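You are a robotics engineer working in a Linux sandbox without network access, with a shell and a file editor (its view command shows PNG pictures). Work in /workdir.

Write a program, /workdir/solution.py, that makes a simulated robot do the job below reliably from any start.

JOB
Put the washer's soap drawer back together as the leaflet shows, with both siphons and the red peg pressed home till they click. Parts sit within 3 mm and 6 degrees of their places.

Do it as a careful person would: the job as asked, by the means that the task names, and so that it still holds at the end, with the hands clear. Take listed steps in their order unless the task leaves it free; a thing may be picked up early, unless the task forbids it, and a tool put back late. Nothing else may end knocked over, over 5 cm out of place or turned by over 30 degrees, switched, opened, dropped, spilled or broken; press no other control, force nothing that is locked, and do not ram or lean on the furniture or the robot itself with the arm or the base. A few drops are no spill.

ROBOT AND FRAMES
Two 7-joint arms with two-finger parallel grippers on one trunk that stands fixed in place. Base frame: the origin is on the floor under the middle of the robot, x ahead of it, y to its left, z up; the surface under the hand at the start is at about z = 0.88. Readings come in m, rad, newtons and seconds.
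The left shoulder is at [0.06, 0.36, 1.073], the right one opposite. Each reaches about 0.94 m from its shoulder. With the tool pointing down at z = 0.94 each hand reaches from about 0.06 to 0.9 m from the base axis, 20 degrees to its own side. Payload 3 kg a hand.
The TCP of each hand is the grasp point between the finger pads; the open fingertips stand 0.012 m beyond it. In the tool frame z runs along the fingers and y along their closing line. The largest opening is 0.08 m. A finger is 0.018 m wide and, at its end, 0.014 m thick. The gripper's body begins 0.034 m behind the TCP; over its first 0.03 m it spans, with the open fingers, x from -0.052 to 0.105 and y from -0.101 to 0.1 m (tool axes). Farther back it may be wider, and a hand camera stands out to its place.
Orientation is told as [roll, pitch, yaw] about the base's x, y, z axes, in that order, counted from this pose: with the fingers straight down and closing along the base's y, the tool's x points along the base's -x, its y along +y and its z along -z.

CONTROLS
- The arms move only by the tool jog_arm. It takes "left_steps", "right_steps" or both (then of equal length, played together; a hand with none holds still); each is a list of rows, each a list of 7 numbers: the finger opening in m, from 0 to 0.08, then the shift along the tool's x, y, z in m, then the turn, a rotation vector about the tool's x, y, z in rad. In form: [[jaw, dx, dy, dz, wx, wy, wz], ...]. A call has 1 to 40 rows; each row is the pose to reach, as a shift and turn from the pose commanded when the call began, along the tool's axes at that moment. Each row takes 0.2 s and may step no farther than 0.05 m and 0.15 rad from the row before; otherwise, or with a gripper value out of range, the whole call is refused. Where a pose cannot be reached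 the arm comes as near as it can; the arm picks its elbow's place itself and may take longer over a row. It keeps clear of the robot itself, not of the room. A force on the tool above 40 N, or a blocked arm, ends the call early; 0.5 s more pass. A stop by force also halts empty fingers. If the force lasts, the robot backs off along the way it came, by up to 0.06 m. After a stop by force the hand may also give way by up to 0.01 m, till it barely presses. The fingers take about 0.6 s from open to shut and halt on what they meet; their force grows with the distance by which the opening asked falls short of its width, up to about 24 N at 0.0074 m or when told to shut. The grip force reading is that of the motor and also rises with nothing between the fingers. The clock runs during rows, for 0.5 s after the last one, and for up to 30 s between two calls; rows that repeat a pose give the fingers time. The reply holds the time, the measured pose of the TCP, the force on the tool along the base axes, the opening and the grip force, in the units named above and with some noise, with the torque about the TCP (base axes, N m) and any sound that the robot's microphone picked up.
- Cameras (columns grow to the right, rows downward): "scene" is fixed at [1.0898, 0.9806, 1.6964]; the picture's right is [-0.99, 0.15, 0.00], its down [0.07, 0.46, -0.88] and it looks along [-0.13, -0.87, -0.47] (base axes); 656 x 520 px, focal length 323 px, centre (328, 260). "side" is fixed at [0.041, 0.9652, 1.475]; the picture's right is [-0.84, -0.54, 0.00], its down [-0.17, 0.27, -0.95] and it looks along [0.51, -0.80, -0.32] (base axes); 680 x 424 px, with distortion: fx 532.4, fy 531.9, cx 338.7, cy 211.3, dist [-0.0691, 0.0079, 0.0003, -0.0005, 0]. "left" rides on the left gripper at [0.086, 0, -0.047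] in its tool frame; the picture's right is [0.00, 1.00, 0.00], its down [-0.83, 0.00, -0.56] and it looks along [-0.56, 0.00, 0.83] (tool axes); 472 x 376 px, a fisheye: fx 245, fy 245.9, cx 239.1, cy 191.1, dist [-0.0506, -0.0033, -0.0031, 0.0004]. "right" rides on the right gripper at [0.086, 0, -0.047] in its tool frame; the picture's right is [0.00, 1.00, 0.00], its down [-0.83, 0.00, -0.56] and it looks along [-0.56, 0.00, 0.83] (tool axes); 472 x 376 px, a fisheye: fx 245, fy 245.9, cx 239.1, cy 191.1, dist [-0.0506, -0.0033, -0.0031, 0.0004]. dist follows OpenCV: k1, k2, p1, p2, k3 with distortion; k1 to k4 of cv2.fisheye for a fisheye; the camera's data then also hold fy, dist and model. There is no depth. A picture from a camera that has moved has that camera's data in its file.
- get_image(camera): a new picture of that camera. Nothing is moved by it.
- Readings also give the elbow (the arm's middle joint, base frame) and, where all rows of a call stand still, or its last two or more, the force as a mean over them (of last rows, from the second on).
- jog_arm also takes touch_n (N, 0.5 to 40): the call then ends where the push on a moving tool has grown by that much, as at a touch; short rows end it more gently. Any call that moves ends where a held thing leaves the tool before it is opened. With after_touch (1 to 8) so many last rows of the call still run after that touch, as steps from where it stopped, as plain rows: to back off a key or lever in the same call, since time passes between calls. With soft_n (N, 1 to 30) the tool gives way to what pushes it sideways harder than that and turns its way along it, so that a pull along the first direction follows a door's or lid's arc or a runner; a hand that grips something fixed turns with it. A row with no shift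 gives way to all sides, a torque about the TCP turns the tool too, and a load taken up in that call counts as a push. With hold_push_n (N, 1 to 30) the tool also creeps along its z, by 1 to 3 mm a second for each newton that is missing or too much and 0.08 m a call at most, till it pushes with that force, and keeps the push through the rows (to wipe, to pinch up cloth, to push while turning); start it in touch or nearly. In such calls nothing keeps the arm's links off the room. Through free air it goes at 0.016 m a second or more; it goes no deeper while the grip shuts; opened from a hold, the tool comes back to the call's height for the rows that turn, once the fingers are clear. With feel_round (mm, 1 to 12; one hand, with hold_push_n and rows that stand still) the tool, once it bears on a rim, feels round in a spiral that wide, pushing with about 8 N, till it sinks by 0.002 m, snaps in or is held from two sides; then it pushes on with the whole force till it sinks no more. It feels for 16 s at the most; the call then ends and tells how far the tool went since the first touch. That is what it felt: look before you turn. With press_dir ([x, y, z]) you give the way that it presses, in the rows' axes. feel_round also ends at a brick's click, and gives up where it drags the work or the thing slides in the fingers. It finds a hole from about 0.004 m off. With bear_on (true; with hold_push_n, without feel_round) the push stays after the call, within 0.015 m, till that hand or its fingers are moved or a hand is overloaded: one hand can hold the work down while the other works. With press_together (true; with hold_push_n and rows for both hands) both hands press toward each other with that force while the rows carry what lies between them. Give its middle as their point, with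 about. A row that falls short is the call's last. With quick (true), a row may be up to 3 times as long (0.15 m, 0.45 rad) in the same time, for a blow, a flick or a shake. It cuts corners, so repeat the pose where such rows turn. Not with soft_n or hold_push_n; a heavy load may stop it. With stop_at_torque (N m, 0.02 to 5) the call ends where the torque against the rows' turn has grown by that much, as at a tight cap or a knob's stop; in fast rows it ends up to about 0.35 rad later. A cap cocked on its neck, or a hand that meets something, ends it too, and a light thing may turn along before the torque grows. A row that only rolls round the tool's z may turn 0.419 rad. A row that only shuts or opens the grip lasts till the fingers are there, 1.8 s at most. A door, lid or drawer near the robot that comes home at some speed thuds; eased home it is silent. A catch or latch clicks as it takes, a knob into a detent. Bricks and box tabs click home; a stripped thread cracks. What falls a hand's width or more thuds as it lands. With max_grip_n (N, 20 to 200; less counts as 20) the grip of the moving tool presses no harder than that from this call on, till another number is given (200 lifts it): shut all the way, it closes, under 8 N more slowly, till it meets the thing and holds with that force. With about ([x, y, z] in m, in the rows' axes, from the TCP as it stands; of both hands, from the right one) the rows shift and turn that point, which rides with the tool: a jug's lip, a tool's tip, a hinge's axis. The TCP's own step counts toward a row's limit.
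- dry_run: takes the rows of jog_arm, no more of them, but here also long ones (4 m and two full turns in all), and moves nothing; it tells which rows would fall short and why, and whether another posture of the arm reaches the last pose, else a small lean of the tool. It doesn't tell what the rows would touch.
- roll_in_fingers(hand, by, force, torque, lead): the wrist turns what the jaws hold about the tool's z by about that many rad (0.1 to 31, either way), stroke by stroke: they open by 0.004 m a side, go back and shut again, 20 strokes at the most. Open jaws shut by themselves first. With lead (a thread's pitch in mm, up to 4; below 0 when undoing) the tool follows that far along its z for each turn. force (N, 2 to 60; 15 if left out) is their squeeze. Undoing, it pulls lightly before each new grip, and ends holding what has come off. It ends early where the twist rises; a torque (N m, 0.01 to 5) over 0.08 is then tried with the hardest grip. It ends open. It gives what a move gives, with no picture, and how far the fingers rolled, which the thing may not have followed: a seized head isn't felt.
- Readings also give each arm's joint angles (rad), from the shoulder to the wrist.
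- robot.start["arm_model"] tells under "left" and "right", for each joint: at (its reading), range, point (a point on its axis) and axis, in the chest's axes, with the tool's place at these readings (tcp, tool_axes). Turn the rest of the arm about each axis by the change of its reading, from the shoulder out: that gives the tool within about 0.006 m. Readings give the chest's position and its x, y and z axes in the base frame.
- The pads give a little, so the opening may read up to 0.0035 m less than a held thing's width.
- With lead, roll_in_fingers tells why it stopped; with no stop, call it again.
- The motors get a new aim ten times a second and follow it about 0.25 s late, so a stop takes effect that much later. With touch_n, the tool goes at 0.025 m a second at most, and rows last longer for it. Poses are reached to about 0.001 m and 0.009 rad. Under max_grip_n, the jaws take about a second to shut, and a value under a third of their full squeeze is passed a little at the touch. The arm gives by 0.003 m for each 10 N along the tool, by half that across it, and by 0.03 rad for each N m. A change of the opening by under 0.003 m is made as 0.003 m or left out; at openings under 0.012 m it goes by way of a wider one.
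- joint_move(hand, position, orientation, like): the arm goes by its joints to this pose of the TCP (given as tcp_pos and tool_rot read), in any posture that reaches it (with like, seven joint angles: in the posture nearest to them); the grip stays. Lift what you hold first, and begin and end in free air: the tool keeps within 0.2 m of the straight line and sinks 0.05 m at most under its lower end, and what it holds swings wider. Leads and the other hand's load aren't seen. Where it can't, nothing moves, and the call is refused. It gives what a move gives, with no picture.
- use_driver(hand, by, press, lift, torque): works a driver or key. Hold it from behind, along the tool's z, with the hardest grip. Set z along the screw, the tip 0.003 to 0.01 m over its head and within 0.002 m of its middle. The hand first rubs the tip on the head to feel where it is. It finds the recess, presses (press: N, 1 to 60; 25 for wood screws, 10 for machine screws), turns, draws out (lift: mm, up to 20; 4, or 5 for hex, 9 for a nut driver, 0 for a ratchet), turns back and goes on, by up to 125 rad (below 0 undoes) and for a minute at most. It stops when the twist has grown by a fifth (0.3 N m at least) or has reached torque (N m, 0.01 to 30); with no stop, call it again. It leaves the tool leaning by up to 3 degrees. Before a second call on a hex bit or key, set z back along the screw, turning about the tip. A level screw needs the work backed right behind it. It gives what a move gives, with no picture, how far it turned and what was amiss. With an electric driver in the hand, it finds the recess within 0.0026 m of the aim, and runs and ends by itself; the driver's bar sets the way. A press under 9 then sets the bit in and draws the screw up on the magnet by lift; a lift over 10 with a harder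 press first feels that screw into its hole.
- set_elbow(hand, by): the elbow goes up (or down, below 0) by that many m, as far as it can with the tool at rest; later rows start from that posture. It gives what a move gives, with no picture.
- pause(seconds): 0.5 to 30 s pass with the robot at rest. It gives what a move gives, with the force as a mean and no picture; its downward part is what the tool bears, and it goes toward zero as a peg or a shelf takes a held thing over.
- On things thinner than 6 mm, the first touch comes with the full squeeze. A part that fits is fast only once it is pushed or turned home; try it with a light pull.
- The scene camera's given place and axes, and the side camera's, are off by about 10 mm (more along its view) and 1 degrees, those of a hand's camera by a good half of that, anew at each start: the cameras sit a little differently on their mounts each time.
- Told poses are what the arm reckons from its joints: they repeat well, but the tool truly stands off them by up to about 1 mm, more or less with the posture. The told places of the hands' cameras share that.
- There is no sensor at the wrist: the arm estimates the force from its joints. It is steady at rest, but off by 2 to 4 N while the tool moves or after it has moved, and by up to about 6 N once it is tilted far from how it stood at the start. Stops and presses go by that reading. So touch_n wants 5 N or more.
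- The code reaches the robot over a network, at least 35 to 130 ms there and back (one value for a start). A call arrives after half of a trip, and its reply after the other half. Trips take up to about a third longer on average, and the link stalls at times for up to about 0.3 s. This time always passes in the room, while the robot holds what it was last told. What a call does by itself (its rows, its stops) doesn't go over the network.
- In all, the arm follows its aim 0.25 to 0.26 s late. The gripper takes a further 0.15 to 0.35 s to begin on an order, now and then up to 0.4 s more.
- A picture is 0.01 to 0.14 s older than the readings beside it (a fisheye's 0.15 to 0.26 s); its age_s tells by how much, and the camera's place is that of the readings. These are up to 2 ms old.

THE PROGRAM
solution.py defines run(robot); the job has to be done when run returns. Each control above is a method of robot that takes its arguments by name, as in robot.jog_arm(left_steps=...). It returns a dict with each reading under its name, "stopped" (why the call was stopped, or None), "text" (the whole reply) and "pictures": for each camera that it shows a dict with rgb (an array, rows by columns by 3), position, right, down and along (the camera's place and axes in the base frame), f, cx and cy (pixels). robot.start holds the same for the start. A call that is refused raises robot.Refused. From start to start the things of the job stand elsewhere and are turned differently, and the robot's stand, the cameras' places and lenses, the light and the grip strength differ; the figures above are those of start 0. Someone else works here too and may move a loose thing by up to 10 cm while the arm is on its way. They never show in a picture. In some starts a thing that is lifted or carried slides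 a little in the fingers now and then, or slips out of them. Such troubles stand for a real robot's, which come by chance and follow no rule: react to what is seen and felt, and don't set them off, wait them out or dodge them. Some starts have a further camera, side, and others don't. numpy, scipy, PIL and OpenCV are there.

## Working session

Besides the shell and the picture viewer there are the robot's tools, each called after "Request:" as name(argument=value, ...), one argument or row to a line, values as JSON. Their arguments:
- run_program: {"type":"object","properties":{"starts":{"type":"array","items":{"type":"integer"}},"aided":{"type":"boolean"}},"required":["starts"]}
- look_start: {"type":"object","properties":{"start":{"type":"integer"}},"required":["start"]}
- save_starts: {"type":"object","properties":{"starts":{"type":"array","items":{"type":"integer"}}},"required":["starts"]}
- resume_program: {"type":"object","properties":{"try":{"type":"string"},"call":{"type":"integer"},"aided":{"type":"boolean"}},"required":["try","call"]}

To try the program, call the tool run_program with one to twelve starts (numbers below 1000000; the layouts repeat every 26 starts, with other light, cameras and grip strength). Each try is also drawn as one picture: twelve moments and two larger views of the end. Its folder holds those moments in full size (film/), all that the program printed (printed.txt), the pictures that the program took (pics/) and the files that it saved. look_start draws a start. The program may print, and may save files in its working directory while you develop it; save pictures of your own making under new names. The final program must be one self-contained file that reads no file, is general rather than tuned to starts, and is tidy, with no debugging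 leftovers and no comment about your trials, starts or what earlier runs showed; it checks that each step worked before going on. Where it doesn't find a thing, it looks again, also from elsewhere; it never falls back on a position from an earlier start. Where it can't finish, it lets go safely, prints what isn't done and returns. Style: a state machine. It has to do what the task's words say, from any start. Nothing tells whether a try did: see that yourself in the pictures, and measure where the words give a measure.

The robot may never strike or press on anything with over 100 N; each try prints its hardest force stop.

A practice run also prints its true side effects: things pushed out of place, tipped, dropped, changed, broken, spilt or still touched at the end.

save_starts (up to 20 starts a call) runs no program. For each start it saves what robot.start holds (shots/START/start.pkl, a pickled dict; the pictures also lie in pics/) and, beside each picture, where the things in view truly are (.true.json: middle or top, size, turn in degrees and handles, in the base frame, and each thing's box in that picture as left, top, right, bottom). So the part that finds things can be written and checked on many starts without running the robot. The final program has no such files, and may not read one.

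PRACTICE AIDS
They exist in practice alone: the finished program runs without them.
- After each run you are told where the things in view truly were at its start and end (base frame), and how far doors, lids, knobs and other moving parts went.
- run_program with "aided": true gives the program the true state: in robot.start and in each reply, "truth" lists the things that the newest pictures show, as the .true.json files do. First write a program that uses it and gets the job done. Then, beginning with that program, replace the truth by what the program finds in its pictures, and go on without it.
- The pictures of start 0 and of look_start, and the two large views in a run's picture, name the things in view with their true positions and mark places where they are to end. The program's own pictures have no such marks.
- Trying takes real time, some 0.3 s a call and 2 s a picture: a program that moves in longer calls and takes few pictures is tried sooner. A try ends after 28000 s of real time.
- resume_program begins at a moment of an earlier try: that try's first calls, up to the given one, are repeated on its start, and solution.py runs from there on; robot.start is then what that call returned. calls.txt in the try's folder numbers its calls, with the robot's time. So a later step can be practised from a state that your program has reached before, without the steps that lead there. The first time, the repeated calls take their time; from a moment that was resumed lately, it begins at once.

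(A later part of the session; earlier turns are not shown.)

```bash
cd /workdir && cat src/f_rig.py src/g_scene.py
```

```text
# ---------------------------------------------------------------------------
# The robot's controls
# ---------------------------------------------------------------------------

class Setback(Exception):
    """A step did not go as planned; the job looks at things anew and tries again."""


class Refusal(Setback):
    pass


class Rig:
    """Moves and pictures in terms of poses.

    mount corrects where each camera sits on its hand. drift corrects where a hand truly is, as its
    last picture of the drawer showed; it holds until the arm next goes elsewhere.
    """

    SQUEEZE = 26

    def __init__(self, robot):
        self.robot, self.reply = robot, robot.start
        self.arms = {hand: Arm(robot.start, hand) for hand in HANDS}
        self.order = {hand: WIDE_OPEN for hand in HANDS}
        self.mount = {hand: np.eye(4) for hand in HANDS}
        self.drift = {hand: np.eye(4) for hand in HANDS}
        self.sounds = ""

    def told(self, hand):
        axes = Rotation.from_euler("xyz", self.reply[hand + "_tool_rot"]).as_matrix() @ TOOL_DOWN
        return pose(self.reply[hand + "_tcp_pos"], axes)

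    def tool(self, hand):
        return self.drift[hand] @ self.told(hand)

    def joints(self, hand):
        return np.array(self.reply[hand + "_joint angles"])

    def opening(self, hand):
        return self.reply[hand + "_gripper_width"]

    def force(self, hand):
        return np.array(self.reply[hand + "_contact_force"])

    def _call(self, control, **arguments):
        try:
            self.reply = control(**arguments)
        except self.robot.Refused as refusal:
            raise Refusal(f"the robot refused a move: {refusal}")
        self.sounds += str(self.reply.get("heard") or "")
        return self.reply["stopped"]

    def rows(self, hand, steps, **options):
        """Runs rows of shifts and turns along the tool's axes. Returns why they stopped, if they did."""
        rows = [[float(self.order[hand])] + [float(value) for value in step] for step in steps]
        return self._call(self.robot.jog_arm, **{hand + "_steps": rows}, **options)

    def line(self, hand, goal, pace, within=1.2 * MM, **options):
        """Goes straight to the goal, by pace metres a row, and makes up for a shortfall. Returns why it stopped, if it did."""
        stalls = 0
        for _ in range(4):
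            whole = difference(self.tool(hand), goal)
            count = max(1, math.ceil(size(whole[:3]) / pace), math.ceil(size(whole[3:]) / min(8 * pace, 0.12)))
            stopped = self.rows(hand, np.arange(1, min(count, 40) + 1)[:, None] / count * whole, **options)
            stalls += size(difference(self.tool(hand), goal)[:3]) > 0.8 * size(whole[:3])
            if stopped or self.near(hand, goal, within) or stalls > 1:
                break
        return stopped

    def slide(self, hand, goal, pace, within=1.2 * MM, **options):
        stopped = self.line(hand, goal, pace, within, **options)
        if stopped or not self.near(hand, goal, 4 * MM):
            raise Setback(f"the {hand} hand did not get through: {stopped or 'out of reach'}")

    def push(self, hand, way, farthest, force):
        """Pushes along a direction (base axes) in small steps, till it bears that force or has gone that far."""
        start, rest = self.tool(hand), self.force(hand)
        step = np.concatenate([way @ start[:3, :3] * MM, np.zeros(3)])
        for _ in range(25):
            bearing = (rest - self.force(hand)) @ way
            if bearing > force or (self.tool(hand) - start)[:3, 3] @ way > farthest:
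                return
            if self.rows(hand, np.arange(1, np.clip((force - bearing) // 3, 1, 5) + 1)[:, None] * step):
                return

    def near(self, hand, goal, within):
        miss = difference(self.tool(hand), goal)
        return size(miss[:3]) < within and size(miss[3:]) < 10 * within

    def grip(self, hand, opening):
        if abs(self.order[hand] - min(opening, WIDE_OPEN)) > 0.1 * MM:
            self.order[hand] = min(opening, WIDE_OPEN)
            self.rows(hand, np.zeros((1, 6)), max_grip_n=self.SQUEEZE)
            self.rest()
        return self.opening(hand)

    def rest(self):
        self._call(self.robot.pause, seconds=0.5)

    def swing(self, hand, way, goal):
        """Goes by the joints through these postures to the goal, in pieces that bend little. False if refused."""
        self.drift[hand] = np.eye(4)
        stops = []
        for a, b in zip(way, way[1:]):
            count = max(1, math.ceil(np.max(np.abs(b - a) * (1.2, 1.2, 1.2, 1.2, 1, 1, 0.4))))
            stops += [a + (b - a) * k / count for k in range(1, count + 1)]
        for q, tool in zip(stops, [*self.arms[hand].tool(np.array(stops))[:-1], goal]):
            angles = Rotation.from_matrix(tool[:3, :3] @ TOOL_DOWN).as_euler("xyz")
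            try:
                stopped = self._call(self.robot.joint_move, hand=hand, position=tool[:3, 3].tolist(),
                                     orientation=angles.tolist(), like=q.tolist())
            except Refusal:
                return False
            if stopped or not self.near(hand, tool, 6 * MM):
                raise Setback(f"the {hand} arm did not get through: {stopped or 'out of reach'}")
        return True

    def picture(self, hand):
        self.rest()
        view = View(self.robot.get_image(camera=hand)["pictures"][hand], hand)
        view.frame = self.drift[hand] @ view.told @ self.mount[hand]
        other = OTHER[hand]
        view.hides = Boxes.join([Boxes.join([fingers(self.opening(hand)), PALM]).at(self.tool(hand)),
                                 hand_boxes(self.opening(other)).at(self.tool(other)), self.arms[other].boxes(self.joints(other))])
        return view


# ---------------------------------------------------------------------------
# What is known of the bench
# ---------------------------------------------------------------------------

class Scene:
    """Where the drawer, the leaflet and the parts are, and the pictures since anything was last moved.

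    unknown covers what has not been looked at yet; the hands keep out of it.
    """

    UNSEEN = Boxes.spanning([(250, 1500, -1500, 1500, 0, 1200)])
    DRAWER_PLAY = np.array([1.5 * MM, 1.5 * MM, 0, 0, 0, 0.008])

    def __init__(self, rig):
        self.rig, self.parts, self.views = rig, leaflet_steps(), []
        self.bench = self.drawer = self.leaflet = self.unknown = None
        self.white, self.sure = {}, False

    def place_drawer(self, drawer, sure):
        """Notes the drawer's pose. Unless it is sure, the bench may yet lie the other way round."""
        self.bench, self.drawer, self.leaflet, self.sure = drawer, drawer, drawer @ LEAFLET_GUESS, sure
        around = Boxes.join([WORKPLACE, FURNITURE, LEAFLET.grown(30 * MM).at(LEAFLET_GUESS)])
        self.unknown = Boxes.join([around.at(drawer), None if sure else around.at(drawer @ ABOUT_TURN)])

    def settle_views(self):
        """Once the cameras are known: sets the first pictures right, and takes the colour casts and the leaflet from them."""
        for view in self.views:
            view.frame = view.told @ self.rig.mount[view.hand]
            self.register(view, np.eye(4))
        self.white = {hand: np.median([white_of(view, self.drawer) for view in self.views if view.hand == hand], 0) for hand in HANDS}
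        leaflet, support = fit_leaflet(self.views, self.drawer, Boxes.join([BODY.solid, FURNITURE]).at(self.drawer))
        if support > 0.3:
            self.leaflet, self.unknown = leaflet, WORKPLACE.at(self.bench)
        for view in self.views:
            view.set_backdrop(self.white[view.hand], self.drawer, self.furniture())

    def furniture(self):
        return Boxes.join([FURNITURE.at(self.bench), LEAFLET.at(self.leaflet)])

    def things(self, without=None):
        """Everything on the bench but that part, and but what the hands hold."""
        if self.bench is None:
            return self.UNSEEN
        resting = [part.shape.solid.at(part.pose) for part in self.parts
                   if part is not without and part.pose is not None and not part.holder]
        return Boxes.join([BODY.solid.at(self.drawer), Boxes.join([FITTINGS, BENCH]).at(self.bench), self.furniture()] + resting)

    def load(self, hand):
        return next((part for part in self.parts if part.holder == hand), None)

    def hand(self, hand):
        """The boxes of a hand and its load, in the tool's frame."""
        part = self.load(hand)
        return Boxes.join([hand_boxes(self.rig.opening(hand)), part and part.shape.solid.at(inverse(part.grasp.tools))])

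    def limb(self, hand):
        return Boxes.join([self.rig.arms[hand].boxes(self.rig.joints(hand)), self.hand(hand).at(self.rig.tool(hand))])

    def held_pose(self, part):
        return self.rig.tool(part.holder) @ inverse(part.grasp.tools)

    def goal(self, part):
        return self.drawer @ part.seat

    def holds(self, part):
        """Whether the fingers still stand as far apart as when they took the part."""
        opening = self.rig.opening(part.holder)
        return opening > max(0.4 * part.grasp.widths - 2 * MM, 1 * MM)

    def register(self, view, drift, follow=False):
        """Moves a view's frame so that it shows the drawer where that is, if it shows enough of it.

        The drawer has some play in its corner blocks; with follow, part of the mismatch is put down to that.
        """
        loads = [part.shape.solid.at(self.held_pose(part) if part.holder else part.pose)
                 for part in self.parts if part.pose is not None]

        def fitted(x, y):
            return Fit([view], BODY, drift @ self.drawer, [MM] * 3 + [0.003] * 3, view.frame, (3, 2, 1.5),
                       self.drawer @ pose((x, y, 0)), self.DRAWER_PLAY, others=Boxes.join(loads + [self.furniture()]))

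        fit = fitted(0, 0)
        if fit.count > 80 and fit.support < 0.8:
            other = max((fitted(x, y) for x, y in itertools.product((-2.2 * MM, 2.2 * MM), repeat=2)), key=lambda f: f.support)
            fit = other if other.support > fit.support + 0.05 else fit
        if fit.count > 80 and fit.support > 0.55:
            if follow and fit.count > 250 and fit.support > 0.65:
                moved = difference(self.drawer, inverse(drift) @ fit.pose) * (1, 1, 0, 0, 0, 1)
                self.move_drawer(moved * (0.8 if size(moved[:2]) + 0.1 * abs(moved[5]) > 2.2 * MM else 0.3))
            view.frame = self.drawer @ inverse(fit.pose) @ view.frame
        return fit

    def move_drawer(self, by):
        self.drawer = self.drawer @ nudge(by)
        for part in self.parts:
            if part.done:
                part.pose = self.goal(part)

    def look(self, hand, follow=True):
        """A new picture; what it shows of the drawer also tells where the hand truly is."""
        rig, view = self.rig, self.rig.picture(hand)
        self.register(view, rig.drift[hand], follow)
        rig.drift[hand] = view.frame @ inverse(view.told @ rig.mount[hand])
        view.set_backdrop(self.white[hand], self.drawer, self.furniture())
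        if not any(part.holder for part in self.parts):
            self.views.append(view)
        return view

    def search_all(self):
        """Looks for every loose part, the plain colours last as they are the hardest to tell."""
        for part in sorted(self.parts, key=lambda part: (part.kind.colour == "grey", part.kind.colour == "black")):
            if not part.done:
                self.search(part)

    def search(self, part):
        """Looks for a resting part in the pictures at hand. Returns the merit of the best find."""
        twins = [twin.shape.solid.grown(3 * MM).at(twin.pose) for twin in self.parts
                 if twin.kind is part.kind and twin is not part and twin.pose is not None]
        others = Boxes.join([self.things(part)] + twins)
        hints = [self.bench @ rack for rack in part.kind.racks] + [self.goal(part)] + [part.pose] * (part.pose is not None)
        points = coloured_spots(self.views, part.kind, self.bench, others, 4)
        if part.pose is not None:
            points.sort(key=lambda point: size(point - part.pose[:3, 3]) > 0.07)
        best, merit = None, 0
        for point in points:
            best, merit = max((best, merit), search_part(self.views, part.kind, point, others, hints), key=lambda find: find[1])
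            if merit > 1.3:
                break
        part.pose, part.bore = settled(best.pose, part.kind, self.bench) if merit > 1 else None, 0.0
        if part.pose is not None:
            self.weigh_bore(part, self.views)
        return merit

    def weigh_bore(self, part, views):
        """Turns a siphon's pose end for end where the pictures show its bore at the other end."""
        if part.kind.bored:
            part.bore += sum(bore_evidence(view, part.pose, self.things(part)) for view in views)
            if part.bore < 0:
                over = pose((0, 0, 39 * MM), turn(math.pi * EX))
                part.pose, part.bore = part.pose @ over, -part.bore
                if part.holder:
                    part.relabel(inverse(over))

    def confirm(self, part, view):
        """Whether the newest picture shows a resting part where it was; if so its pose is refined."""
        others = self.things(part)
        fit = fit_part([view], part.kind, part.pose, others, [1.5 * MM] * 3 + [0.03] * 3)
        if fit.count < 15:
            return True
        if fit.support + colour_share(view, part.kind, fit.pose, others) < 0.95:
            return False
        earlier = [other for other in self.views if other is not view]
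        if earlier:
            earlier = telling_views(earlier, spot(part.pose, part.shape.middle), others, 2)
            fit = fit_part([view] + earlier, part.kind, fit.pose, others, [2 * MM] * 3 + [0.05] * 3)
        part.pose = fit.pose
        self.weigh_bore(part, [view])
        return True

    @staticmethod
    def flat_to_pads(flat, hold):
        """A hold without what it has, beyond the flat one, of shifts and turns out of the pads' plane."""
        return flat @ nudge(difference(flat, hold) * (1, 0, 1, 0, 1, 0))

    def take(self, part, hand, planned):
        """Notes that the fingers have shut on a part, which brings it midway between the pads and flat to them."""
        hold = self.flat_to_pads(planned.tools, inverse(part.pose) @ self.rig.tool(hand))
        part.holder, part.grasp = hand, Grasps(hold, planned.widths, planned.costs)
        part.pose, part.known_hold, self.views = self.held_pose(part), part.grasp.tools, []

    def let_go(self, part):
        part.pose = self.held_pose(part)
        part.holder, self.views = None, []

    def lose(self, part):
        """Notes that a part has slipped out of the fingers; it is expected right below them."""
        self.let_go(part)
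        part.pose = raised(part.pose, BOARD_TOP - apply(part.pose, part.shape.points)[:, 2].min())

    def fit_at_seat(self, part):
        """The best pose for the part in or near its guide, and its merit. Grey is told by its edges, as shadows look grey."""
        others = self.things(part)
        fits = [fit_part(self.views, part.kind, raised(self.goal(part), height), others, (2 * MM,) * 3 + (0.04,) * 3, reach=4)
                for height in np.arange(0, part.entry + 4 * MM, 4 * MM)]
        merits = [max(self.merit(part, fit, self.views, others), (fit.support + 0.42) * (part.kind.colour == "grey"))
                  + 0.05 * (self.proud(part, fit.pose) < 2 * MM) for fit in fits]
        return fits[np.argmax(merits)].pose, max(merits)

    def find_at_seat(self, part):
        """Whether the pictures show the part in its guide, home or standing proud; if so its pose is noted."""
        t, merit = self.fit_at_seat(part)
        if merit > 1.05:
            part.pose = t
        return merit > 1.05 and self.proud(part, t) < np.inf

    def is_home(self, part):
        return max(self.proud(part, part.pose), 0) + 20 * MM * apart(part.pose, self.goal(part), part.kind)[1] < 3 * MM

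    def proud(self, part, t):
        """How high a part at that pose stands above its seat; inf if it is not in its guide."""
        goal, middle = self.goal(part), part.shape.middle
        offset = spot(t, middle) - spot(goal, middle)
        guided = size(offset[:2]) < 3 * MM + 0.15 * abs(offset[2]) and apart(t, goal, part.kind)[1] < 5 * DEG + 15 * abs(offset[2])
        return offset[2] if guided and offset[2] < part.entry - 2 * MM else np.inf

    @staticmethod
    def merit(part, fit, views, others):
        return fit.support + np.mean([colour_share(view, part.kind, fit.pose, others) for view in views])

    def measure_hold(self, part, views):
        """Fits the part in the fingers, where it may have slid or turned. Returns the fit's merit.

        A single picture tells little about depth, so it has to speak clearly for a change from the known hold.
        The part stays flat to the pads, the more so the thinner it is.
        """
        tool, others = self.rig.tool(part.holder), self.things(part)
        guess, alone = tool @ inverse(part.known_hold), len(views) == 1
        wobble = 0.001 + 9 * part.grasp.widths ** 2
        tight, loose = [(slide, 0.5 * MM, slide, wobble, swing, wobble + 0.004) for slide, swing in ((0.7 * MM, 0.015), (4 * MM, 0.12))]
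        fits = [fit_part(views, part.kind, guess, others, spread, tool, reach=6) for spread in (tight, loose)]
        if fits[0].count < 15:
            return 1.0
        if max(fit.support for fit in fits) < 0.75:
            rng = np.random.default_rng(0)
            slides = rng.normal(size=(3000, 6)) * (6 * MM, 0, 7 * MM, 0, 0.25, 0)
            slides[::2, 4] *= 3.5
            poses = tool @ nudge(slides) @ inverse(tool) @ guess
            scores = Silhouette(views, part.kind, spot(guess, part.shape.middle), others).score(poses)
            scores -= 0.03 * np.abs(slides[:, 4]) * abs(scores.max())
            picks = np.concatenate([np.argsort(-scores)[:4], unlike(poses, scores, part.kind, 3)[1:]])
            fits += [fit_part(views, part.kind, slid, others, loose, tool, reach=6) for slid in poses[picks]]
        merits = np.array([self.merit(part, fit, views, others) - 0.1 * apart(fit.pose, guess, part.kind)[1] for fit in fits])
        merits[2:] -= 0.05
        merits[0] += 0.1 if alone else -0.03
        if merits.max() > 0.9:
            part.grasp.tools = inverse(fits[merits.argmax()].pose) @ tool
            if not alone:
                part.known_hold = self.flat_to_pads(part.known_hold, part.grasp.tools)
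        part.pose = self.held_pose(part)
        if not alone or merits.argmax() == 0:
            self.weigh_bore(part, views)
        return merits.max()
```

```bash
cd /workdir && cat src/b_model.py src/h_plan.py
```

```text
# ---------------------------------------------------------------------------
# The hand, the bench and the drawer (all sizes in mm)
# ---------------------------------------------------------------------------

TABLE_TOP, BOARD_TOP = 0.880, 0.889
WIDE_OPEN = 0.08
CAMERA = pose([0.086, 0, -0.047], axes_from([-0.562, 0, 0.827], EY))


def both_sides(spans):
    return [span for x0, x1, y0, y1, z0, z1 in spans for span in ((x0, x1, y0, y1, z0, z1), (x0, x1, -y1, -y0, z0, z1))]


def both_ends(spans):
    return [span for x0, x1, *rest in spans for span in ((x0, x1, *rest), (-x1, -x0, *rest))]


PALM = Boxes.spanning([(-19, 19, -102, 102, -48, -34), (-26, 26, -104, 104, -72, -48), (-32, 32, -104, 104, -104, -72),
                       (-53, -20, -17, 17, -80, -44), (-46, 46, -46, 46, -156, -100), (-30, 30, -92, 92, -142, -100)])
LENS = Boxes.spanning([(68, 112, -15, 15, -83, -44), (25, 80, -6, 6, -96, -60)])


def fingers(opening):
    half = opening / 2 / MM
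    return Boxes.spanning(both_sides([(-9, 9, half, half + 14.5, 2, 12), (-9.5, 9.5, half, half + 18, -10, 2),
                                      (-11, 11, half + 5, half + 26, -35, -10)]))


def hand_boxes(opening):
    return Boxes.join([fingers(opening), PALM, LENS])


# The drawer's frame: origin under the middle of its box, x toward the rail for the front, z up.
RIM = 46
BODY = Shape(
    boxes=[(-113, 113, -63, 63, 0, 4), (-110, 110, -1.55, 1.55, 4, 45.9), (-136.8, -113, -13, 13, 16, 30),
           (113, 117.5, -18, 18, 0, 45.9), (117.5, 121.4, -25.9, 25.9, 0, 45.9)]
    + both_sides([(-113, 113, 59.9, 63, 4, 45.9)]) + both_ends([(109.9, 113, -59.9, 59.9, 4, 45.9)]),
    turned=[(-75, -31, [(4, 3.6), (29.1, 3.6)]), (60, -31, [(4, 3.6), (29.1, 3.6)])], step=4)

# What is fixed on the bench, in the frame of the drawer as it stands in its corner blocks.
RACKS = [(-200, -50), (-260, -50), (-200, 30), (-260, 30)]
BOARD = (-300, 300, -110, 160, -30, 0)
FITTINGS = Boxes.spanning(
    [(x + a, x + b, y - 20, y + 20, 0, 14) for x, y in RACKS for a, b in ((-10.8, -2.7), (2.7, 10.8))]
    + [(230.5, 238.8, 30, 130, 0, 14), (255.2, 263.5, 30, 130, 0, 14)]
    + both_ends(both_sides([(113.5, 120, 43, 61, 0, 10), (88, 112, 63.5, 70, 0, 10)])))
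FURNITURE = Boxes.join([
    Boxes.around(580, -60, -10, 35, 170, 6), Boxes.around(580, -60, 35, 240, 150, 6),
    Boxes.spanning([(398, 440, -100, -20, -10, 240), (298, 400, -75, -45, 204, 238), (-680, -388, -123, 175, -10, 18),
                    (-600, -427, -200, 250, -10, 15), (-585, -455, -200, 250, -10, 285), (-545, -495, 250, 340, 100, 260),
                    (250, 350, 165, 325, -10, 40), (380, 500, 215, 335, -10, 35)])])
TABLE = Boxes.spanning([(-700, 700, -450, 330, -100, -9)])
BENCH = Boxes.join([TABLE, Boxes.spanning([BOARD, (-900, 900, -700, 700, -100, -9.5)])])
WORKPLACE = Boxes.spanning([(-470, 450, -380, 250, -9, 75)])

# The leaflet's frame: origin under its middle, x along its foot, y toward its back.
LEAFLET_GUESS = pose([0.01, 0.275, TABLE_TOP - BOARD_TOP])
LEAFLET_FACE = pose([0, -0.0725, 0], turn(-14 * DEG * EX))
LEAFLET_SHEET = Shape(boxes=[(-210, 210, 0, 1, 0, 296)], step=8)
LEAFLET = Boxes.join([Boxes.spanning([(-212, 212, -1, 30, 0, 297)]).at(LEAFLET_FACE),
                      Boxes.spanning([(-212, 212, -20, 75, 0, 200), (-212, 212, -45, 0, 0, 100)])])


# ---------------------------------------------------------------------------
# The loose parts: shapes, ways to hold them, and their places in the drawer
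# ---------------------------------------------------------------------------

UNSURE = 5.0


class Grasps:
    """Tool poses in a part's frame, each with the width between the pads and a cost (from UNSURE on: no firm hold)."""

    def __init__(self, tools, widths, costs):
        self.tools, self.widths, self.costs = tools, widths, costs

    def __getitem__(self, index):
        return Grasps(self.tools[index], self.widths[index], self.costs[index])

    def askew(self):
        """The same grasps a little aslant: the part rights itself between the closing pads, in no certain way."""
        slants = pose(axes=turn(np.array([(x, 0, z) for x in (-1, 0, 1) for z in (-1, 0, 1) if x or z]) * 8 * DEG))
        firm = self[self.costs < UNSURE]
        return Grasps((firm.tools[:, None] @ slants).reshape(-1, 4, 4), np.repeat(firm.widths + 3 * MM, len(slants)),
                      np.repeat(firm.costs + UNSURE, len(slants)))

    def openings(self, spare):
        return np.clip(np.asarray(self.widths) + 2 * spare, 12.5 * MM, WIDE_OPEN)

    def hands(self, spare):
        """The hand's boxes in the tool's frame, the fingers standing `spare` off the part."""
        boxes = hand_boxes(0)
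        frames = np.tile(boxes.frames, np.shape(self.widths) + (1, 1, 1))
        count = len(fingers(0).halves)
        frames[..., :count, 1, 3] += np.sign(frames[..., :count, 1, 3]) * self.openings(spare)[..., None] / 2
        return Boxes(frames, boxes.halves)


def pinches(closing, width, patch, anchors, cost=0.0, step=15):
    """Grasps that close along one axis of a part on a patch (x0 .. z1), from all round that axis.

    The fingertips reach past each anchor point. Grasps that cover little of the patch cost more.
    """
    low, high = np.array(patch, float).reshape(3, 2).T
    points = np.random.default_rng(0).uniform(low, high, (600, 3)) * MM
    area = np.prod(np.sort(high - low)[1:])
    y = np.eye(3)[closing]
    rows = []
    for angle, way, anchor, past in itertools.product(range(0, 360, step), (1, -1), anchors, (3, 6, 10)):
        z = turn(y * angle * DEG) @ np.eye(3)[closing - 1]
        tool = pose((np.array(anchor) + z * (past - 12)) * MM, axes_from(z, way * np.cross(y, z)))
        local = apply(inverse(tool), points) / MM
        covered = local[(np.abs(local[:, 0]) < 8.5) & (np.abs(local[:, 2] - 1) < 10.5)]
        if len(covered) / len(points) * area > 30:
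            reach = size(covered[:, [0, 2]].std(0))
            rows.append((tool, width * MM, cost + 0.25 * max(0, 6 - reach) + 0.15 * (past < 8) + 0.3 * (past < 5)))
    return rows


def skewed(middle, length, radius):
    """Grasps aslant a lying cylinder. They hold it in no certain way, but do to fetch it out of a corner."""
    rows = []
    for angle, tilt, way, past in itertools.product((15, 30, 45, 60, 75, 105, 120, 135, 150, 165), range(-30, 31, 15), (1, -1), (3, 6)):
        y = turn(EX * angle * DEG) @ EZ
        z = turn(y * tilt * DEG) @ EX
        width = length * abs(y[2]) + 2 * radius * abs(y[1])
        rows.append((pose((middle * EZ + z * (past - 12)) * MM, axes_from(z, way * np.cross(y, z))), width * MM, UNSURE + 0.5 * (past < 5)))
    return rows


class Kind:
    """A kind of part. It looks the same after `turns` even turns about its z; racks are where it can stand."""

    def __init__(self, colour, shape, turns, rows, racks=(), shiny=(), bored=False):
        self.colour, self.shape, self.spins, self.round, self.bored = colour, shape, spins(turns), turns > 2, bored
        self.racks, self.shiny = [pose((x * MM, y * MM, 0)) for x, y in racks], Boxes.spanning(shiny)
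        grasps = Grasps(*map(np.array, zip(*rows)))
        grasps.costs += 12 * size(grasps.tools[:, :3, 3] - shape.middle)
        for back in (0, 10 * MM, 20 * MM, 35 * MM):
            grasps = grasps[grasps.hands(2.5 * MM).at(backed(grasps.tools, back)).gap(shape.solid, 0.005) > 0.6 * MM]
        keys = np.round((self.spins[:, None] @ grasps.tools)[..., :3, :].reshape(turns, -1, 12), 4) + 0.0
        firsts = {min(map(bytes, keys[:, k])): k for k in reversed(range(keys.shape[1]))}
        self.grasps = grasps[sorted(firsts.values())]


def siphon(colour):
    return Kind(colour, Shape(turned=[(0, 0, [(0, 9.3), (37.2, 9.3), (39, 7.6)])]), 24,
                pinches(1, 19, (-2, 2, 0, 0, 0, 37), [(0, 0, z) for z in (7, 13, 19, 26, 33)])
                + pinches(2, 39, (-7, 7, -7, 7, 19.5, 19.5), [(0, 0, 19.5)], 1.0, step=360)
                + pinches(2, 39, (-8, 8, -8, 8, 19.5, 19.5), [(-8, 0, 19.5), (8, 0, 19.5)], UNSURE, step=360)
                + skewed(19.5, 39, 9.5), bored=True)


def plate(colour):
    return Kind(colour, Shape(boxes=[(-1.9, 1.9, -28.45, 28.45, 0, 42), (-1.9, 1.9, -13.6, 13.6, 42, 59.7)]), 2,
                pinches(0, 4, (0, 0, -13, 13, 40, 60), [(0, 0, 53)])
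                + pinches(0, 4, (0, 0, -13, 13, 15, 60), [(0, 0, 45), (0, 0, 37)])
                + pinches(0, 4, (0, 0, -28, 28, 0, 42), [(0, 20, 32), (0, 20, 10), (0, 0, 8)], 0.5, step=30)
                + pinches(1, 57, (-2, 2, 0, 0, 0, 42), [(0, 0, 12), (0, 0, 30), (5, 0, 12), (5, 0, 30)], 0.8)
                + pinches(2, 60, (-2, 2, -13, 13, 30, 30), [(0, 0, 30), (5, 0, 30)], 1.2), racks=RACKS)


BEAKER = Kind("teal", Shape(turned=[(0, 0, [(0, 16.8), (28, 18.9), (55, 20.9), (55, 17.8), (30, 16)])]), 24,
              [row for z in (12, 28, 49) for row in pinches(1, 34.8 + z * 0.145, (-3, 3, 0, 0, 0, 55), [(0, 0, z)])])
COVER = Kind("pink", Shape(boxes=[(-30, 30, -31.4, 31.4, 8, 11), (-15.5, 15.5, -2.6, 2.6, 11, 26)]
                           + both_sides([(-26.5, 26.5, 25.6, 28.6, 0, 8)])), 2,
             pinches(1, 6, (-15, 15, 0, 0, 11, 26), [(0, 0, 23), (9, 0, 23)])
             + pinches(0, 60, (0, 0, -31, 31, 8, 11), [(0, 0, 9.5), (0, 18, 9.5)], 1.0)
             + pinches(1, 63, (-30, 30, 0, 0, 8, 11), [(0, 0, 9.5), (18, 0, 9.5)], 1.0)
             + pinches(2, 3, (16, 30, -24, 24, 9.5, 9.5), [(25, 0, 9.5)], 0.8, step=30))
PEG = Kind("red", Shape(turned=[(0, 0, [(0, 2.3), (2.5, 3.5), (12, 3.5), (12, 8.9), (31.7, 8.9), (35, 7.3)])]), 24,
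           pinches(1, 18, (-2, 2, 0, 0, 12, 32), [(0, 0, 18), (0, 0, 23), (0, 0, 28)])
           + pinches(1, 7, (-2, 2, 0, 0, 0, 12), [(0, 0, 0.5), (0, 0, 2), (0, 0, 4.5)], 0.3) + skewed(21, 35, 9))
FRONT = Kind("black", Shape(boxes=[(0, 7, -72, 72, 0, 64), (7, 19, -44, 44, 43, 53.5), (-8, 0, -33, 33, 46, 52)]
                            + both_sides([(-8, 0, 27, 33, 0, 46), (-8, -5, 18.8, 27, 0, 46)]), step=3.5), 1,
             pinches(0, 7, (3.5, 3.5, -72, 72, 53, 64), [(3.5, y, 61) for y in (-25, 0, 25)])
             + pinches(0, 7, (3.5, 3.5, -72, 72, 0, 64), [(3.5, y, z) for y in (-60, 60) for z in (12, 32, 54)], 1.0, step=30)
             + pinches(2, 64, (0, 7, -72, 72, 32, 32), [(3.5, y, 32) for y in (-20, 0, 20)], 0.3)
             + pinches(2, 64, (0, 7, -72, 72, 32, 32), [(3.5, y, 32) for y in (-55, -38, 38, 55)], 0.8)
             + pinches(1, 66, (-8, 0, 0, 0, 0, 52), [(-7, 0, 18), (-7, 0, 36)], 0.3)
             + pinches(2, 10.5, (7, 19, -44, 44, 48.2, 48.2), [(16, y, 48.2) for y in (-32, 0, 32)], 0.5),
             racks=[(247.5, 80)], shiny=[(7, 19, -44, 44, 43, 53.5)])


class Part:
    """A part of the job: its seat in the drawer, and what is known of it.

    Above the seat (all in mm), it meets its guide at `entry` and is let go at `release`; `play` is
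    how far it may be off along the drawer's x and y and still go in.
    """

    def __init__(self, name, kind, seat, entry, play, release=0, clicks=False):
        self.name, self.kind, self.shape, self.clicks = name, kind, kind.shape, clicks
        self.seat, self.entry, self.release = pose(np.array(seat) * MM), entry * MM, release * MM
        self.hover = max((RIM + 7) * MM - self.seat[2, 3], self.entry + 7 * MM)
        grid = np.array([(x * play[0], y * play[1], 0) for x in range(-2, 3) for y in range(-2, 3)]) * 1.6 * MM
        self.offsets = list(grid[np.argsort(size(grid))[:11]])
        self.pose, self.bore = None, 0.0
        self.holder, self.grasp, self.known_hold = None, None, None
        self.clicked, self.done = False, False
        self.presses, self.misfits, self.setbacks = 0, 0, 0

    def relabel(self, by):
        """Notes the same hold anew, for the part's frame turned into one in which it looks alike."""
        self.grasp.tools, self.known_hold = by @ self.grasp.tools, by @ self.known_hold


def leaflet_steps():
    divider = plate("grey")
    return [Part("softener siphon", siphon("purple"), (-75, -31, 4.5), 25, (1.2, 1.2), 9, clicks=True),
            Part("bleach siphon", siphon("yellow"), (60, -31, 4.5), 25, (1.2, 1.2), 9, clicks=True),
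            Part("first divider", divider, (0, -31, 4), 42, (1.3, 0.65)),
            Part("second divider", divider, (40, 31, 4), 42, (1.3, 0.65)),
            Part("fluff sieve", plate("green"), (-80, 31, 4), 42, (1.3, 0.65)),
            Part("liquid gate", plate("blue"), (-20, 31, 4), 42, (1.3, 0.65)),
            Part("measuring beaker", BEAKER, (78, 31, 4), 7, (0.8, 0.8)),
            Part("softener cover", COVER, (-78, -31, 38), 8, (1.0, 0.6)),
            Part("release peg", PEG, (-125, 0, 18.5), 11.5, (0.8, 0.8), 5.5, clicks=True),
            Part("drawer front", FRONT, (122, 0, 0), 46, (0.5, 0.9))]


# ---------------------------------------------------------------------------
# Planning: grasps, passes from hand to hand, and places to look from
# ---------------------------------------------------------------------------

APPROACH, LIFT, ABOVE_HOVER, SPARE = 55 * MM, 60 * MM, 35 * MM, 4 * MM
PASS_COST, FETCH_COST = 2.0, 8.0
Stance = namedtuple("Stance", "cost hand tool joints grasp spare lift", defaults=(None, None, LIFT))


def least_gap(boxes, lines, fixed, need):
    """The least gap of the boxes along lines of poses (n, steps, 4, 4); it stops looking where that is under `need`."""
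    gaps = np.full(len(lines), 0.012)
    frames = np.broadcast_to(boxes.frames, (len(lines),) + boxes.frames.shape[-3:])
    for k in range(lines.shape[1]):
        some = gaps >= need
        gaps[some] = np.minimum(gaps[some], Boxes(frames[some], boxes.halves).at(lines[some, k]).gap(fixed, 0.012))
    return gaps


def crowding(gaps, need):
    return np.where(gaps >= need, np.maximum(1 - gaps / (6 * MM), 0), np.inf)


def lean(tools):
    return 1 + tools[..., 2, 2]


class Planner:
    def __init__(self, rig, scene):
        self.rig, self.scene = rig, scene
        self.rng = np.random.default_rng(0)
        self.parked = {hand: Boxes.join([]) for hand in HANDS}
        self.partners, self.shunned = {}, []

    def postures(self, hand, lines, fixed):
        """For lines of poses, the best posture to begin each in, and its cost (inf where there is none)."""
        if not len(lines):
            return np.zeros((0, 7)), np.zeros(0)
        arm, count = self.rig.arms[hand], int(np.clip(1500 // len(lines), 4, 30))
        starts, ok = arm.postures_for(lines[:, 0], count)
        costs = np.full(ok.shape, np.inf)
        if ok.any():
            path, through = arm.follow(lines[np.nonzero(ok)[0]], starts[ok])
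            gaps = np.full(len(path), -1.0)
            gaps[through] = Space(arm, None, fixed).limb_gap(path[through][:, [0, len(lines[0]) // 2, -1]]).min(1, initial=1)
            costs[ok] = 0.25 * arm.strain(path).max(1) + crowding(gaps / 3, MM / 3)
        best = (costs + 0.02 * size(starts - self.rig.joints(hand))).argmin(1)
        return starts[np.arange(len(lines)), best], costs[np.arange(len(lines)), best]

    def stances(self, hand, lines, costs, fixed, grasps=None, spares=None, most=900):
        """The cheapest lines that the arm can follow, as stances with their index. What has failed before costs more."""
        for stance in self.shunned:
            if stance.hand == hand:
                costs = costs + 0.7 * np.exp(-size(difference(stance.tool, lines[:, 0]) * (25, 25, 25, 2, 2, 2)) ** 2)
        some = np.argsort(costs)[:min(most, np.isfinite(costs).sum())]
        joints, effort = self.postures(hand, lines[some], fixed)
        found = [(Stance(costs[k] + e, hand, lines[k, 0], q, grasps and grasps[k], None if spares is None else spares[k]), k)
                 for k, q, e in zip(some, joints, effort) if np.isfinite(e)]
        return sorted(found, key=lambda pair: pair[0].cost)

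    def _round_about(self, part, hand):
        return Boxes.join([self.scene.things(part), self.parked[OTHER[hand]]])

    @staticmethod
    def spun(kind, grasps):
        """Each grasp in each of the part's like turns, and which grasp each of these came from."""
        spin, index = np.divmod(np.arange(len(kind.spins) * len(grasps.costs)), len(grasps.costs))
        return Grasps(kind.spins[spin] @ grasps.tools[index], grasps.widths[index], grasps.costs[index]), index

    def picks(self, part, grasps, approach, lift):
        """Ways to take a resting part with these grasps, with the index of their grasp."""
        grasps, index = self.spun(part.kind, grasps)
        keep = lean(part.pose @ grasps.tools) < 1.02
        grasps, index, things = grasps[keep], index[keep], self.scene.things(part)
        tools = part.pose @ grasps.tools
        lines = np.stack([backed(tools, share * approach) for share in (1, 0.55, 0.22, 0)]
                         + [raised(tools, share * lift) for share in (0.33, 0.67, 1)], 1)
        costs, spares = np.full(len(tools), np.inf), np.zeros(len(tools))
        for spare, extra in ((2.5 * MM, 1.0), (4.5 * MM, 0.4), (8 * MM, 0.0)):
            some = np.nonzero(np.isfinite(costs) | (extra == 1.0))[0]
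            gaps = least_gap(grasps[some].hands(spare), lines[some][:, [3, 2, 1, 0, 4, 5, 6]], things, 0.7 * MM)
            trial = crowding(gaps, 0.7 * MM) + extra
            better = some[trial < costs[some]]
            costs[better], spares[better] = trial[trial < costs[some]], spare
        costs += grasps.costs + 0.8 * lean(tools)
        found = [(stance._replace(lift=lift), index[k]) for hand in HANDS
                 for stance, k in self.stances(hand, lines[:, [0, 1, 3, 5, 6]], costs, self._round_about(part, hand), grasps, spares)]
        return sorted(found, key=lambda pair: pair[0].cost)

    def placings(self, part, grasps, hands):
        """Ways to bring a part to its seat with these grasps, with the index of their grasp."""
        grasps, index = self.spun(part.kind, grasps)
        tools = self.scene.goal(part) @ grasps.tools
        keep = (lean(tools) < 0.6) & (grasps.costs < UNSURE)
        grasps, index, tools = grasps[keep], index[keep], tools[keep]
        heights = np.linspace(part.hover + ABOVE_HOVER, part.release, 6)
        lines = np.stack([raised(tools, up) for up in heights] + [backed(raised(tools, part.release), back)
                                                                  for back in (15 * MM, 30 * MM, APPROACH)], 1)
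        gaps = least_gap(grasps.hands(SPARE), lines[:, [5, 4, 6, 3, 7, 2, 8, 1, 0]], self.scene.things(part), 0.7 * MM)
        costs = crowding(gaps, 0.7 * MM) + grasps.costs + 2.5 * lean(tools)
        return [(stance, index[k]) for hand in hands
                for stance, k in self.stances(hand, lines[:, [0, 2, 4, 5, 8]], costs, self._round_about(part, hand), grasps)]

    def pairings(self, kind, held, grasps):
        """The cost of each of these grasps (as spun) for a second hand, while the first one holds the part."""
        fixed = Boxes.join([held.hands(SPARE).at(backed(held.tools, back)) for back in (0, 20 * MM)] + [held.hands(0).at(held.tools)])
        costs = np.full(len(grasps.costs), np.inf)
        facing = grasps.tools[:, :3, 2] @ held.tools[:3, 2]
        bodies = [Boxes.join([PALM, LENS])]
        some = np.nonzero((facing < 0.75) & (grasps.costs < UNSURE))[0]
        lines = np.stack([backed(grasps.tools[some], back) for back in (0, 15 * MM, 35 * MM)], 1)
        wide = least_gap(bodies[0].grown(8 * MM), lines[:, :1], fixed, 0)
        some, lines, wide = some[wide >= 0], lines[wide >= 0], wide[wide >= 0]
        gaps = np.minimum(least_gap(grasps[some].hands(6 * MM), lines, fixed, 2.5 * MM),
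                          least_gap(grasps[some].hands(-MM), lines[:, :1], fixed, 2.5 * MM))
        costs[some] = 1.5 * crowding(gaps, 2.5 * MM) + 0.5 * crowding(wide / 2, 0) + 0.6 * np.maximum(facing[some] + 0.3, 0)
        return costs

    def onward(self, part, passes):
        """For each hand, what it costs to get from each grasp to the seat with at most so many passes."""
        kind = part.kind
        tables = {hand: np.full(len(kind.grasps.costs), np.inf) for hand in HANDS}
        for stance, k in self.placings(part, kind.grasps, HANDS):
            tables[stance.hand][k] = min(tables[stance.hand][k], stance.cost)
        yield tables
        grasps = self.spun(kind, kind.grasps)[0]
        for _ in range(passes):
            before, tables = tables, {hand: table.copy() for hand, table in tables.items()}
            for hand in HANDS:
                table = before[OTHER[hand]].copy()
                for _ in range(6):
                    k = table.argmin()
                    if np.isinf(table[k]):
                        break
                    if (kind, k) not in self.partners:
                        self.partners[kind, k] = self.pairings(kind, kind.grasps[k], grasps).reshape(len(kind.spins), -1).min(0)
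                    through = before[OTHER[hand]][k] + PASS_COST + self.partners[kind, k] + kind.grasps.costs
                    tables[hand] = np.minimum(tables[hand], through)
                    alike = size(difference(kind.grasps.tools[k], kind.grasps.tools) * (40, 40, 40, 1, 1, 1))
                    table += 1.5 * np.exp(-alike ** 2)
                    table[k] = np.inf
            yield tables

    def pick_plans(self, part):
        """Ways to take the part, the best first. Those that lead no farther than to a free place cost FETCH_COST more.

        Where the room is tight, a shorter way in and a shorter lift will do.
        """
        grasps, tight = part.kind.grasps, (30 * MM, 20 * MM)
        picks, plans = self.picks(part, grasps, APPROACH, LIFT), []
        if len(picks) < 10 or picks[0][0].cost > UNSURE:
            picks += [(stance._replace(cost=stance.cost + 1), k) for stance, k in self.picks(part, grasps, *tight)]
        if not picks:
            return [stance for stance, _ in self.picks(part, grasps.askew(), *tight)]
        for passes, tables in enumerate(self.onward(part, 2)):
            plans = sorted((stance._replace(cost=stance.cost + min(tables[stance.hand][k], FETCH_COST)) for stance, k in picks),
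                           key=lambda plan: plan.cost)
            if plans[0].cost < min(stance.cost for stance, _ in picks) + (passes + 1) * PASS_COST + 1:
                break
        return plans

    def place_plans(self, part):
        held = Grasps(part.grasp.tools[None], np.array([part.grasp.widths]), np.zeros(1))
        return [stance for stance, _ in self.placings(part, held, [part.holder])]

    def pass_plans(self, part):
        """Pairs of stances, the giver's and the taker's, for passing the part to the other hand."""
        taker = OTHER[part.holder]
        grasps, index = self.spun(part.kind, part.kind.grasps)
        pairing = self.pairings(part.kind, part.grasp, grasps)
        for tables in self.onward(part, 1):
            costs = pairing + tables[taker][index]
            for _ in range(6):
                k = costs.argmin()
                if np.isinf(costs[k]):
                    break
                yield from self._meetings(part, grasps[k])[:2]
                costs += 0.7 * np.exp(-size(difference(grasps.tools[k], grasps.tools)[:, 3:]) ** 2)
                costs[k] = np.inf

    def _meetings(self, part, grasp):
        giver, taker, things = part.holder, OTHER[part.holder], self.scene.things(part)
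        count = 6000
        places = self.rng.uniform((0.36, -0.25, TABLE_TOP + 0.06), (0.68, 0.25, TABLE_TOP + 0.38), (count, 3))
        poses = pose(places, Rotation.random(count, random_state=self.rng).as_matrix())
        tools = {giver: poses @ part.grasp.tools, taker: poses @ grasp.tools}
        across = (tools["right"][:, 1, 2] - tools["left"][:, 1, 2])
        costs = 5 * (places[:, 2] - TABLE_TOP) + 6 * np.maximum(0.12 - BODY.solid.at(self.scene.drawer).distance(
            places * (1, 1, 0) + BOARD_TOP * EZ).min(1), 0) + 0.3 * (lean(tools[giver]) + lean(tools[taker])) - 0.5 * across
        costs[(across < 0.3) | (np.maximum(lean(tools[giver]), lean(tools[taker])) > 1.35)] = np.inf
        lines = {giver: np.stack([tools[giver], backed(tools[giver], APPROACH)], 1),
                 taker: np.stack([backed(tools[taker], APPROACH), tools[taker]], 1)}
        for hand in HANDS:
            some = np.isfinite(costs)
            costs[some] += crowding(least_gap(hand_boxes(0.05).grown(6 * MM), lines[hand][some], things, 6 * MM), 6 * MM)
        takers = {k: stance for stance, k in self.stances(taker, lines[taker], costs, things, most=400)}
        costs = np.array([takers[k].cost if k in takers else np.inf for k in range(count)])
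        pairs = []
        for stance, k in self.stances(giver, lines[giver], costs, things)[:20]:
            giving, taking = [self.rig.arms[s.hand].boxes(s.joints) for s in (stance, takers[k])]
            if giving.gap(taking, 0.06) > 0.04:
                pairs.append((stance, takers[k]._replace(grasp=grasp, spare=6 * MM)))
        return pairs

    def press_plans(self, part):
        """Stances from which the shut fingertips come down on top of a part that stands in its seat."""
        top = self.scene.goal(part) @ pose(part.shape.points[:, 2].max() * EZ)
        leans = pose(axes=turn(np.array([0, 0.25, -0.25])[:, None] * EY) @ TOOL_DOWN)
        tools = backed((top @ spins(24)[:, None] @ leans).reshape(-1, 4, 4), 12 * MM)
        lines = np.stack([raised(tools, up) for up in (APPROACH, 30 * MM, 12 * MM, 0)], 1)
        costs = crowding(least_gap(hand_boxes(0), lines, self.scene.things(part), MM), MM) + 20 * lean(tools)
        return sorted((stance._replace(cost=stance.cost + 0.1 * size(stance.joints - self.rig.joints(hand))) for hand in HANDS
                       for stance, _ in self.stances(hand, lines, costs, self._round_about(part, hand))), key=lambda stance: stance.cost)

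    def put_down_plans(self, part):
        """Stances over free places on the table; from there the hand goes straight down."""
        hand, count, things = part.holder, 1500, self.scene.things(part)
        axes = turn(self.rng.normal(size=(count, 3)) * (0.3, 0.3, 0)) @ turn(self.rng.uniform(-3.2, 3.2, (count, 1)) * EZ) @ TOOL_DOWN
        tools = pose(self.rng.uniform((0.36, -0.35, 0), (0.85, 0.35, 0), (count, 3)), axes)
        tools[:, 2, 3] = TABLE_TOP + 2 * MM - self.scene.hand(hand).at(tools).corners()[..., 2].min(1)
        fall = apply(tools @ inverse(part.grasp.tools), part.shape.points)[..., 2].min(1) - TABLE_TOP
        upright = Boxes(*[array[things.corners().reshape(-1, 8, 3)[..., 2].max(1) > TABLE_TOP + 4 * MM]
                          for array in (things.frames, things.halves)])
        room = upright.distance(tools[:, :3, 3]).min(1)
        lines = np.stack([raised(tools, LIFT), raised(tools, 30 * MM), tools], 1)
        costs = (crowding(least_gap(self.scene.hand(hand), lines, upright, 8 * MM), 8 * MM) + 60 * fall + lean(tools)
                 + 25 * np.maximum(0.11 - room, 0) + 2 * size(tools[:, :2, 3] - (0.5, 0)))
        return [stance for stance, _ in self.stances(hand, lines, costs, self._round_about(part, hand), most=100)]

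    def watch_plans(self, part):
        """Stances from which the free hand's camera sees the part over its seat, across the view of the holding hand's."""
        holder, scene, rig = part.holder, self.scene, self.rig
        tool, limb = rig.tool(holder), scene.limb(holder)
        drop = part.release - part.hover - ABOVE_HOVER
        fixed = Boxes.join([scene.things(), scene.hand(holder).grown(10 * MM).at(backed(raised(tool, drop), APPROACH))]
                           + [limb.grown(12 * MM).at(pose(share * drop * EZ)) for share in (-0.3, 0.4, 1)])
        points = apply(raised(scene.held_pose(part), -ABOVE_HOVER / 2), part.shape.filling[:20])
        own = unit((spot(tool, CAMERA[:3, 3]) - points.mean(0)) * (1, 1, 0))

        def merit(ways, _):
            return -2.5 * np.abs(ways @ own) - 2 * np.abs(ways[:, 2] - 0.5)

        return (self.viewpoints(OTHER[holder], points, 0.17, merit, fixed=fixed)
                or self.viewpoints(OTHER[holder], points, 0.25, merit, fixed=fixed))

    def viewpoints(self, hand, points, distance, merit, without=None, fixed=None):
        """Stances from which the camera sees the points from about that far; merit rates directions and tool poses."""
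        count, aim, rng = 2500, points.mean(0), self.rng
        fixed = fixed or Boxes.join([self.scene.things(), self.scene.unknown, self.scene.limb(OTHER[hand])])
        screens = Boxes.join([self.scene.things(without), hand_boxes(self.rig.opening(OTHER[hand])).at(self.rig.tool(OTHER[hand]))])
        axes = turn(rng.normal(size=(count, 3)) * (0.45, 0.45, 0)) @ turn(rng.uniform(-3.2, 3.2, (count, 1)) * EZ) @ TOOL_DOWN
        rays = unit(rng.uniform((-0.45, -0.5, 1), (0.45, 0.1, 1), (count, 3)))
        ranges = distance * rng.uniform(0.85, 1.6, count)
        tools = pose(aim - (axes @ apply(CAMERA, rays * ranges[:, None])[..., None])[..., 0], axes)
        eyes = spot(tools, CAMERA[:3, 3])
        costs = 2 * np.abs(ranges / distance - 1) + 0.5 * lean(tools) + size(rays - (0, -0.2, 1)) - merit(unit(eyes - aim), tools)
        costs += crowding(least_gap(self.scene.hand(hand).grown(4 * MM), tools[:, None], fixed, 9 * MM), 9 * MM)
        some = np.argsort(costs)[:min(500, np.isfinite(costs).sum())]
        toward = (eyes[some, None] - points).reshape(-1, 3)
        hidden = screens.depth(np.tile(points, (len(some), 1)), unit(toward)) < size(toward)
        return [stance for stance, _ in self.stances(hand, tools[some, None], costs[some] + 5 * hidden.reshape(
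            len(some), len(points)).mean(1), fixed, most=120)]
```

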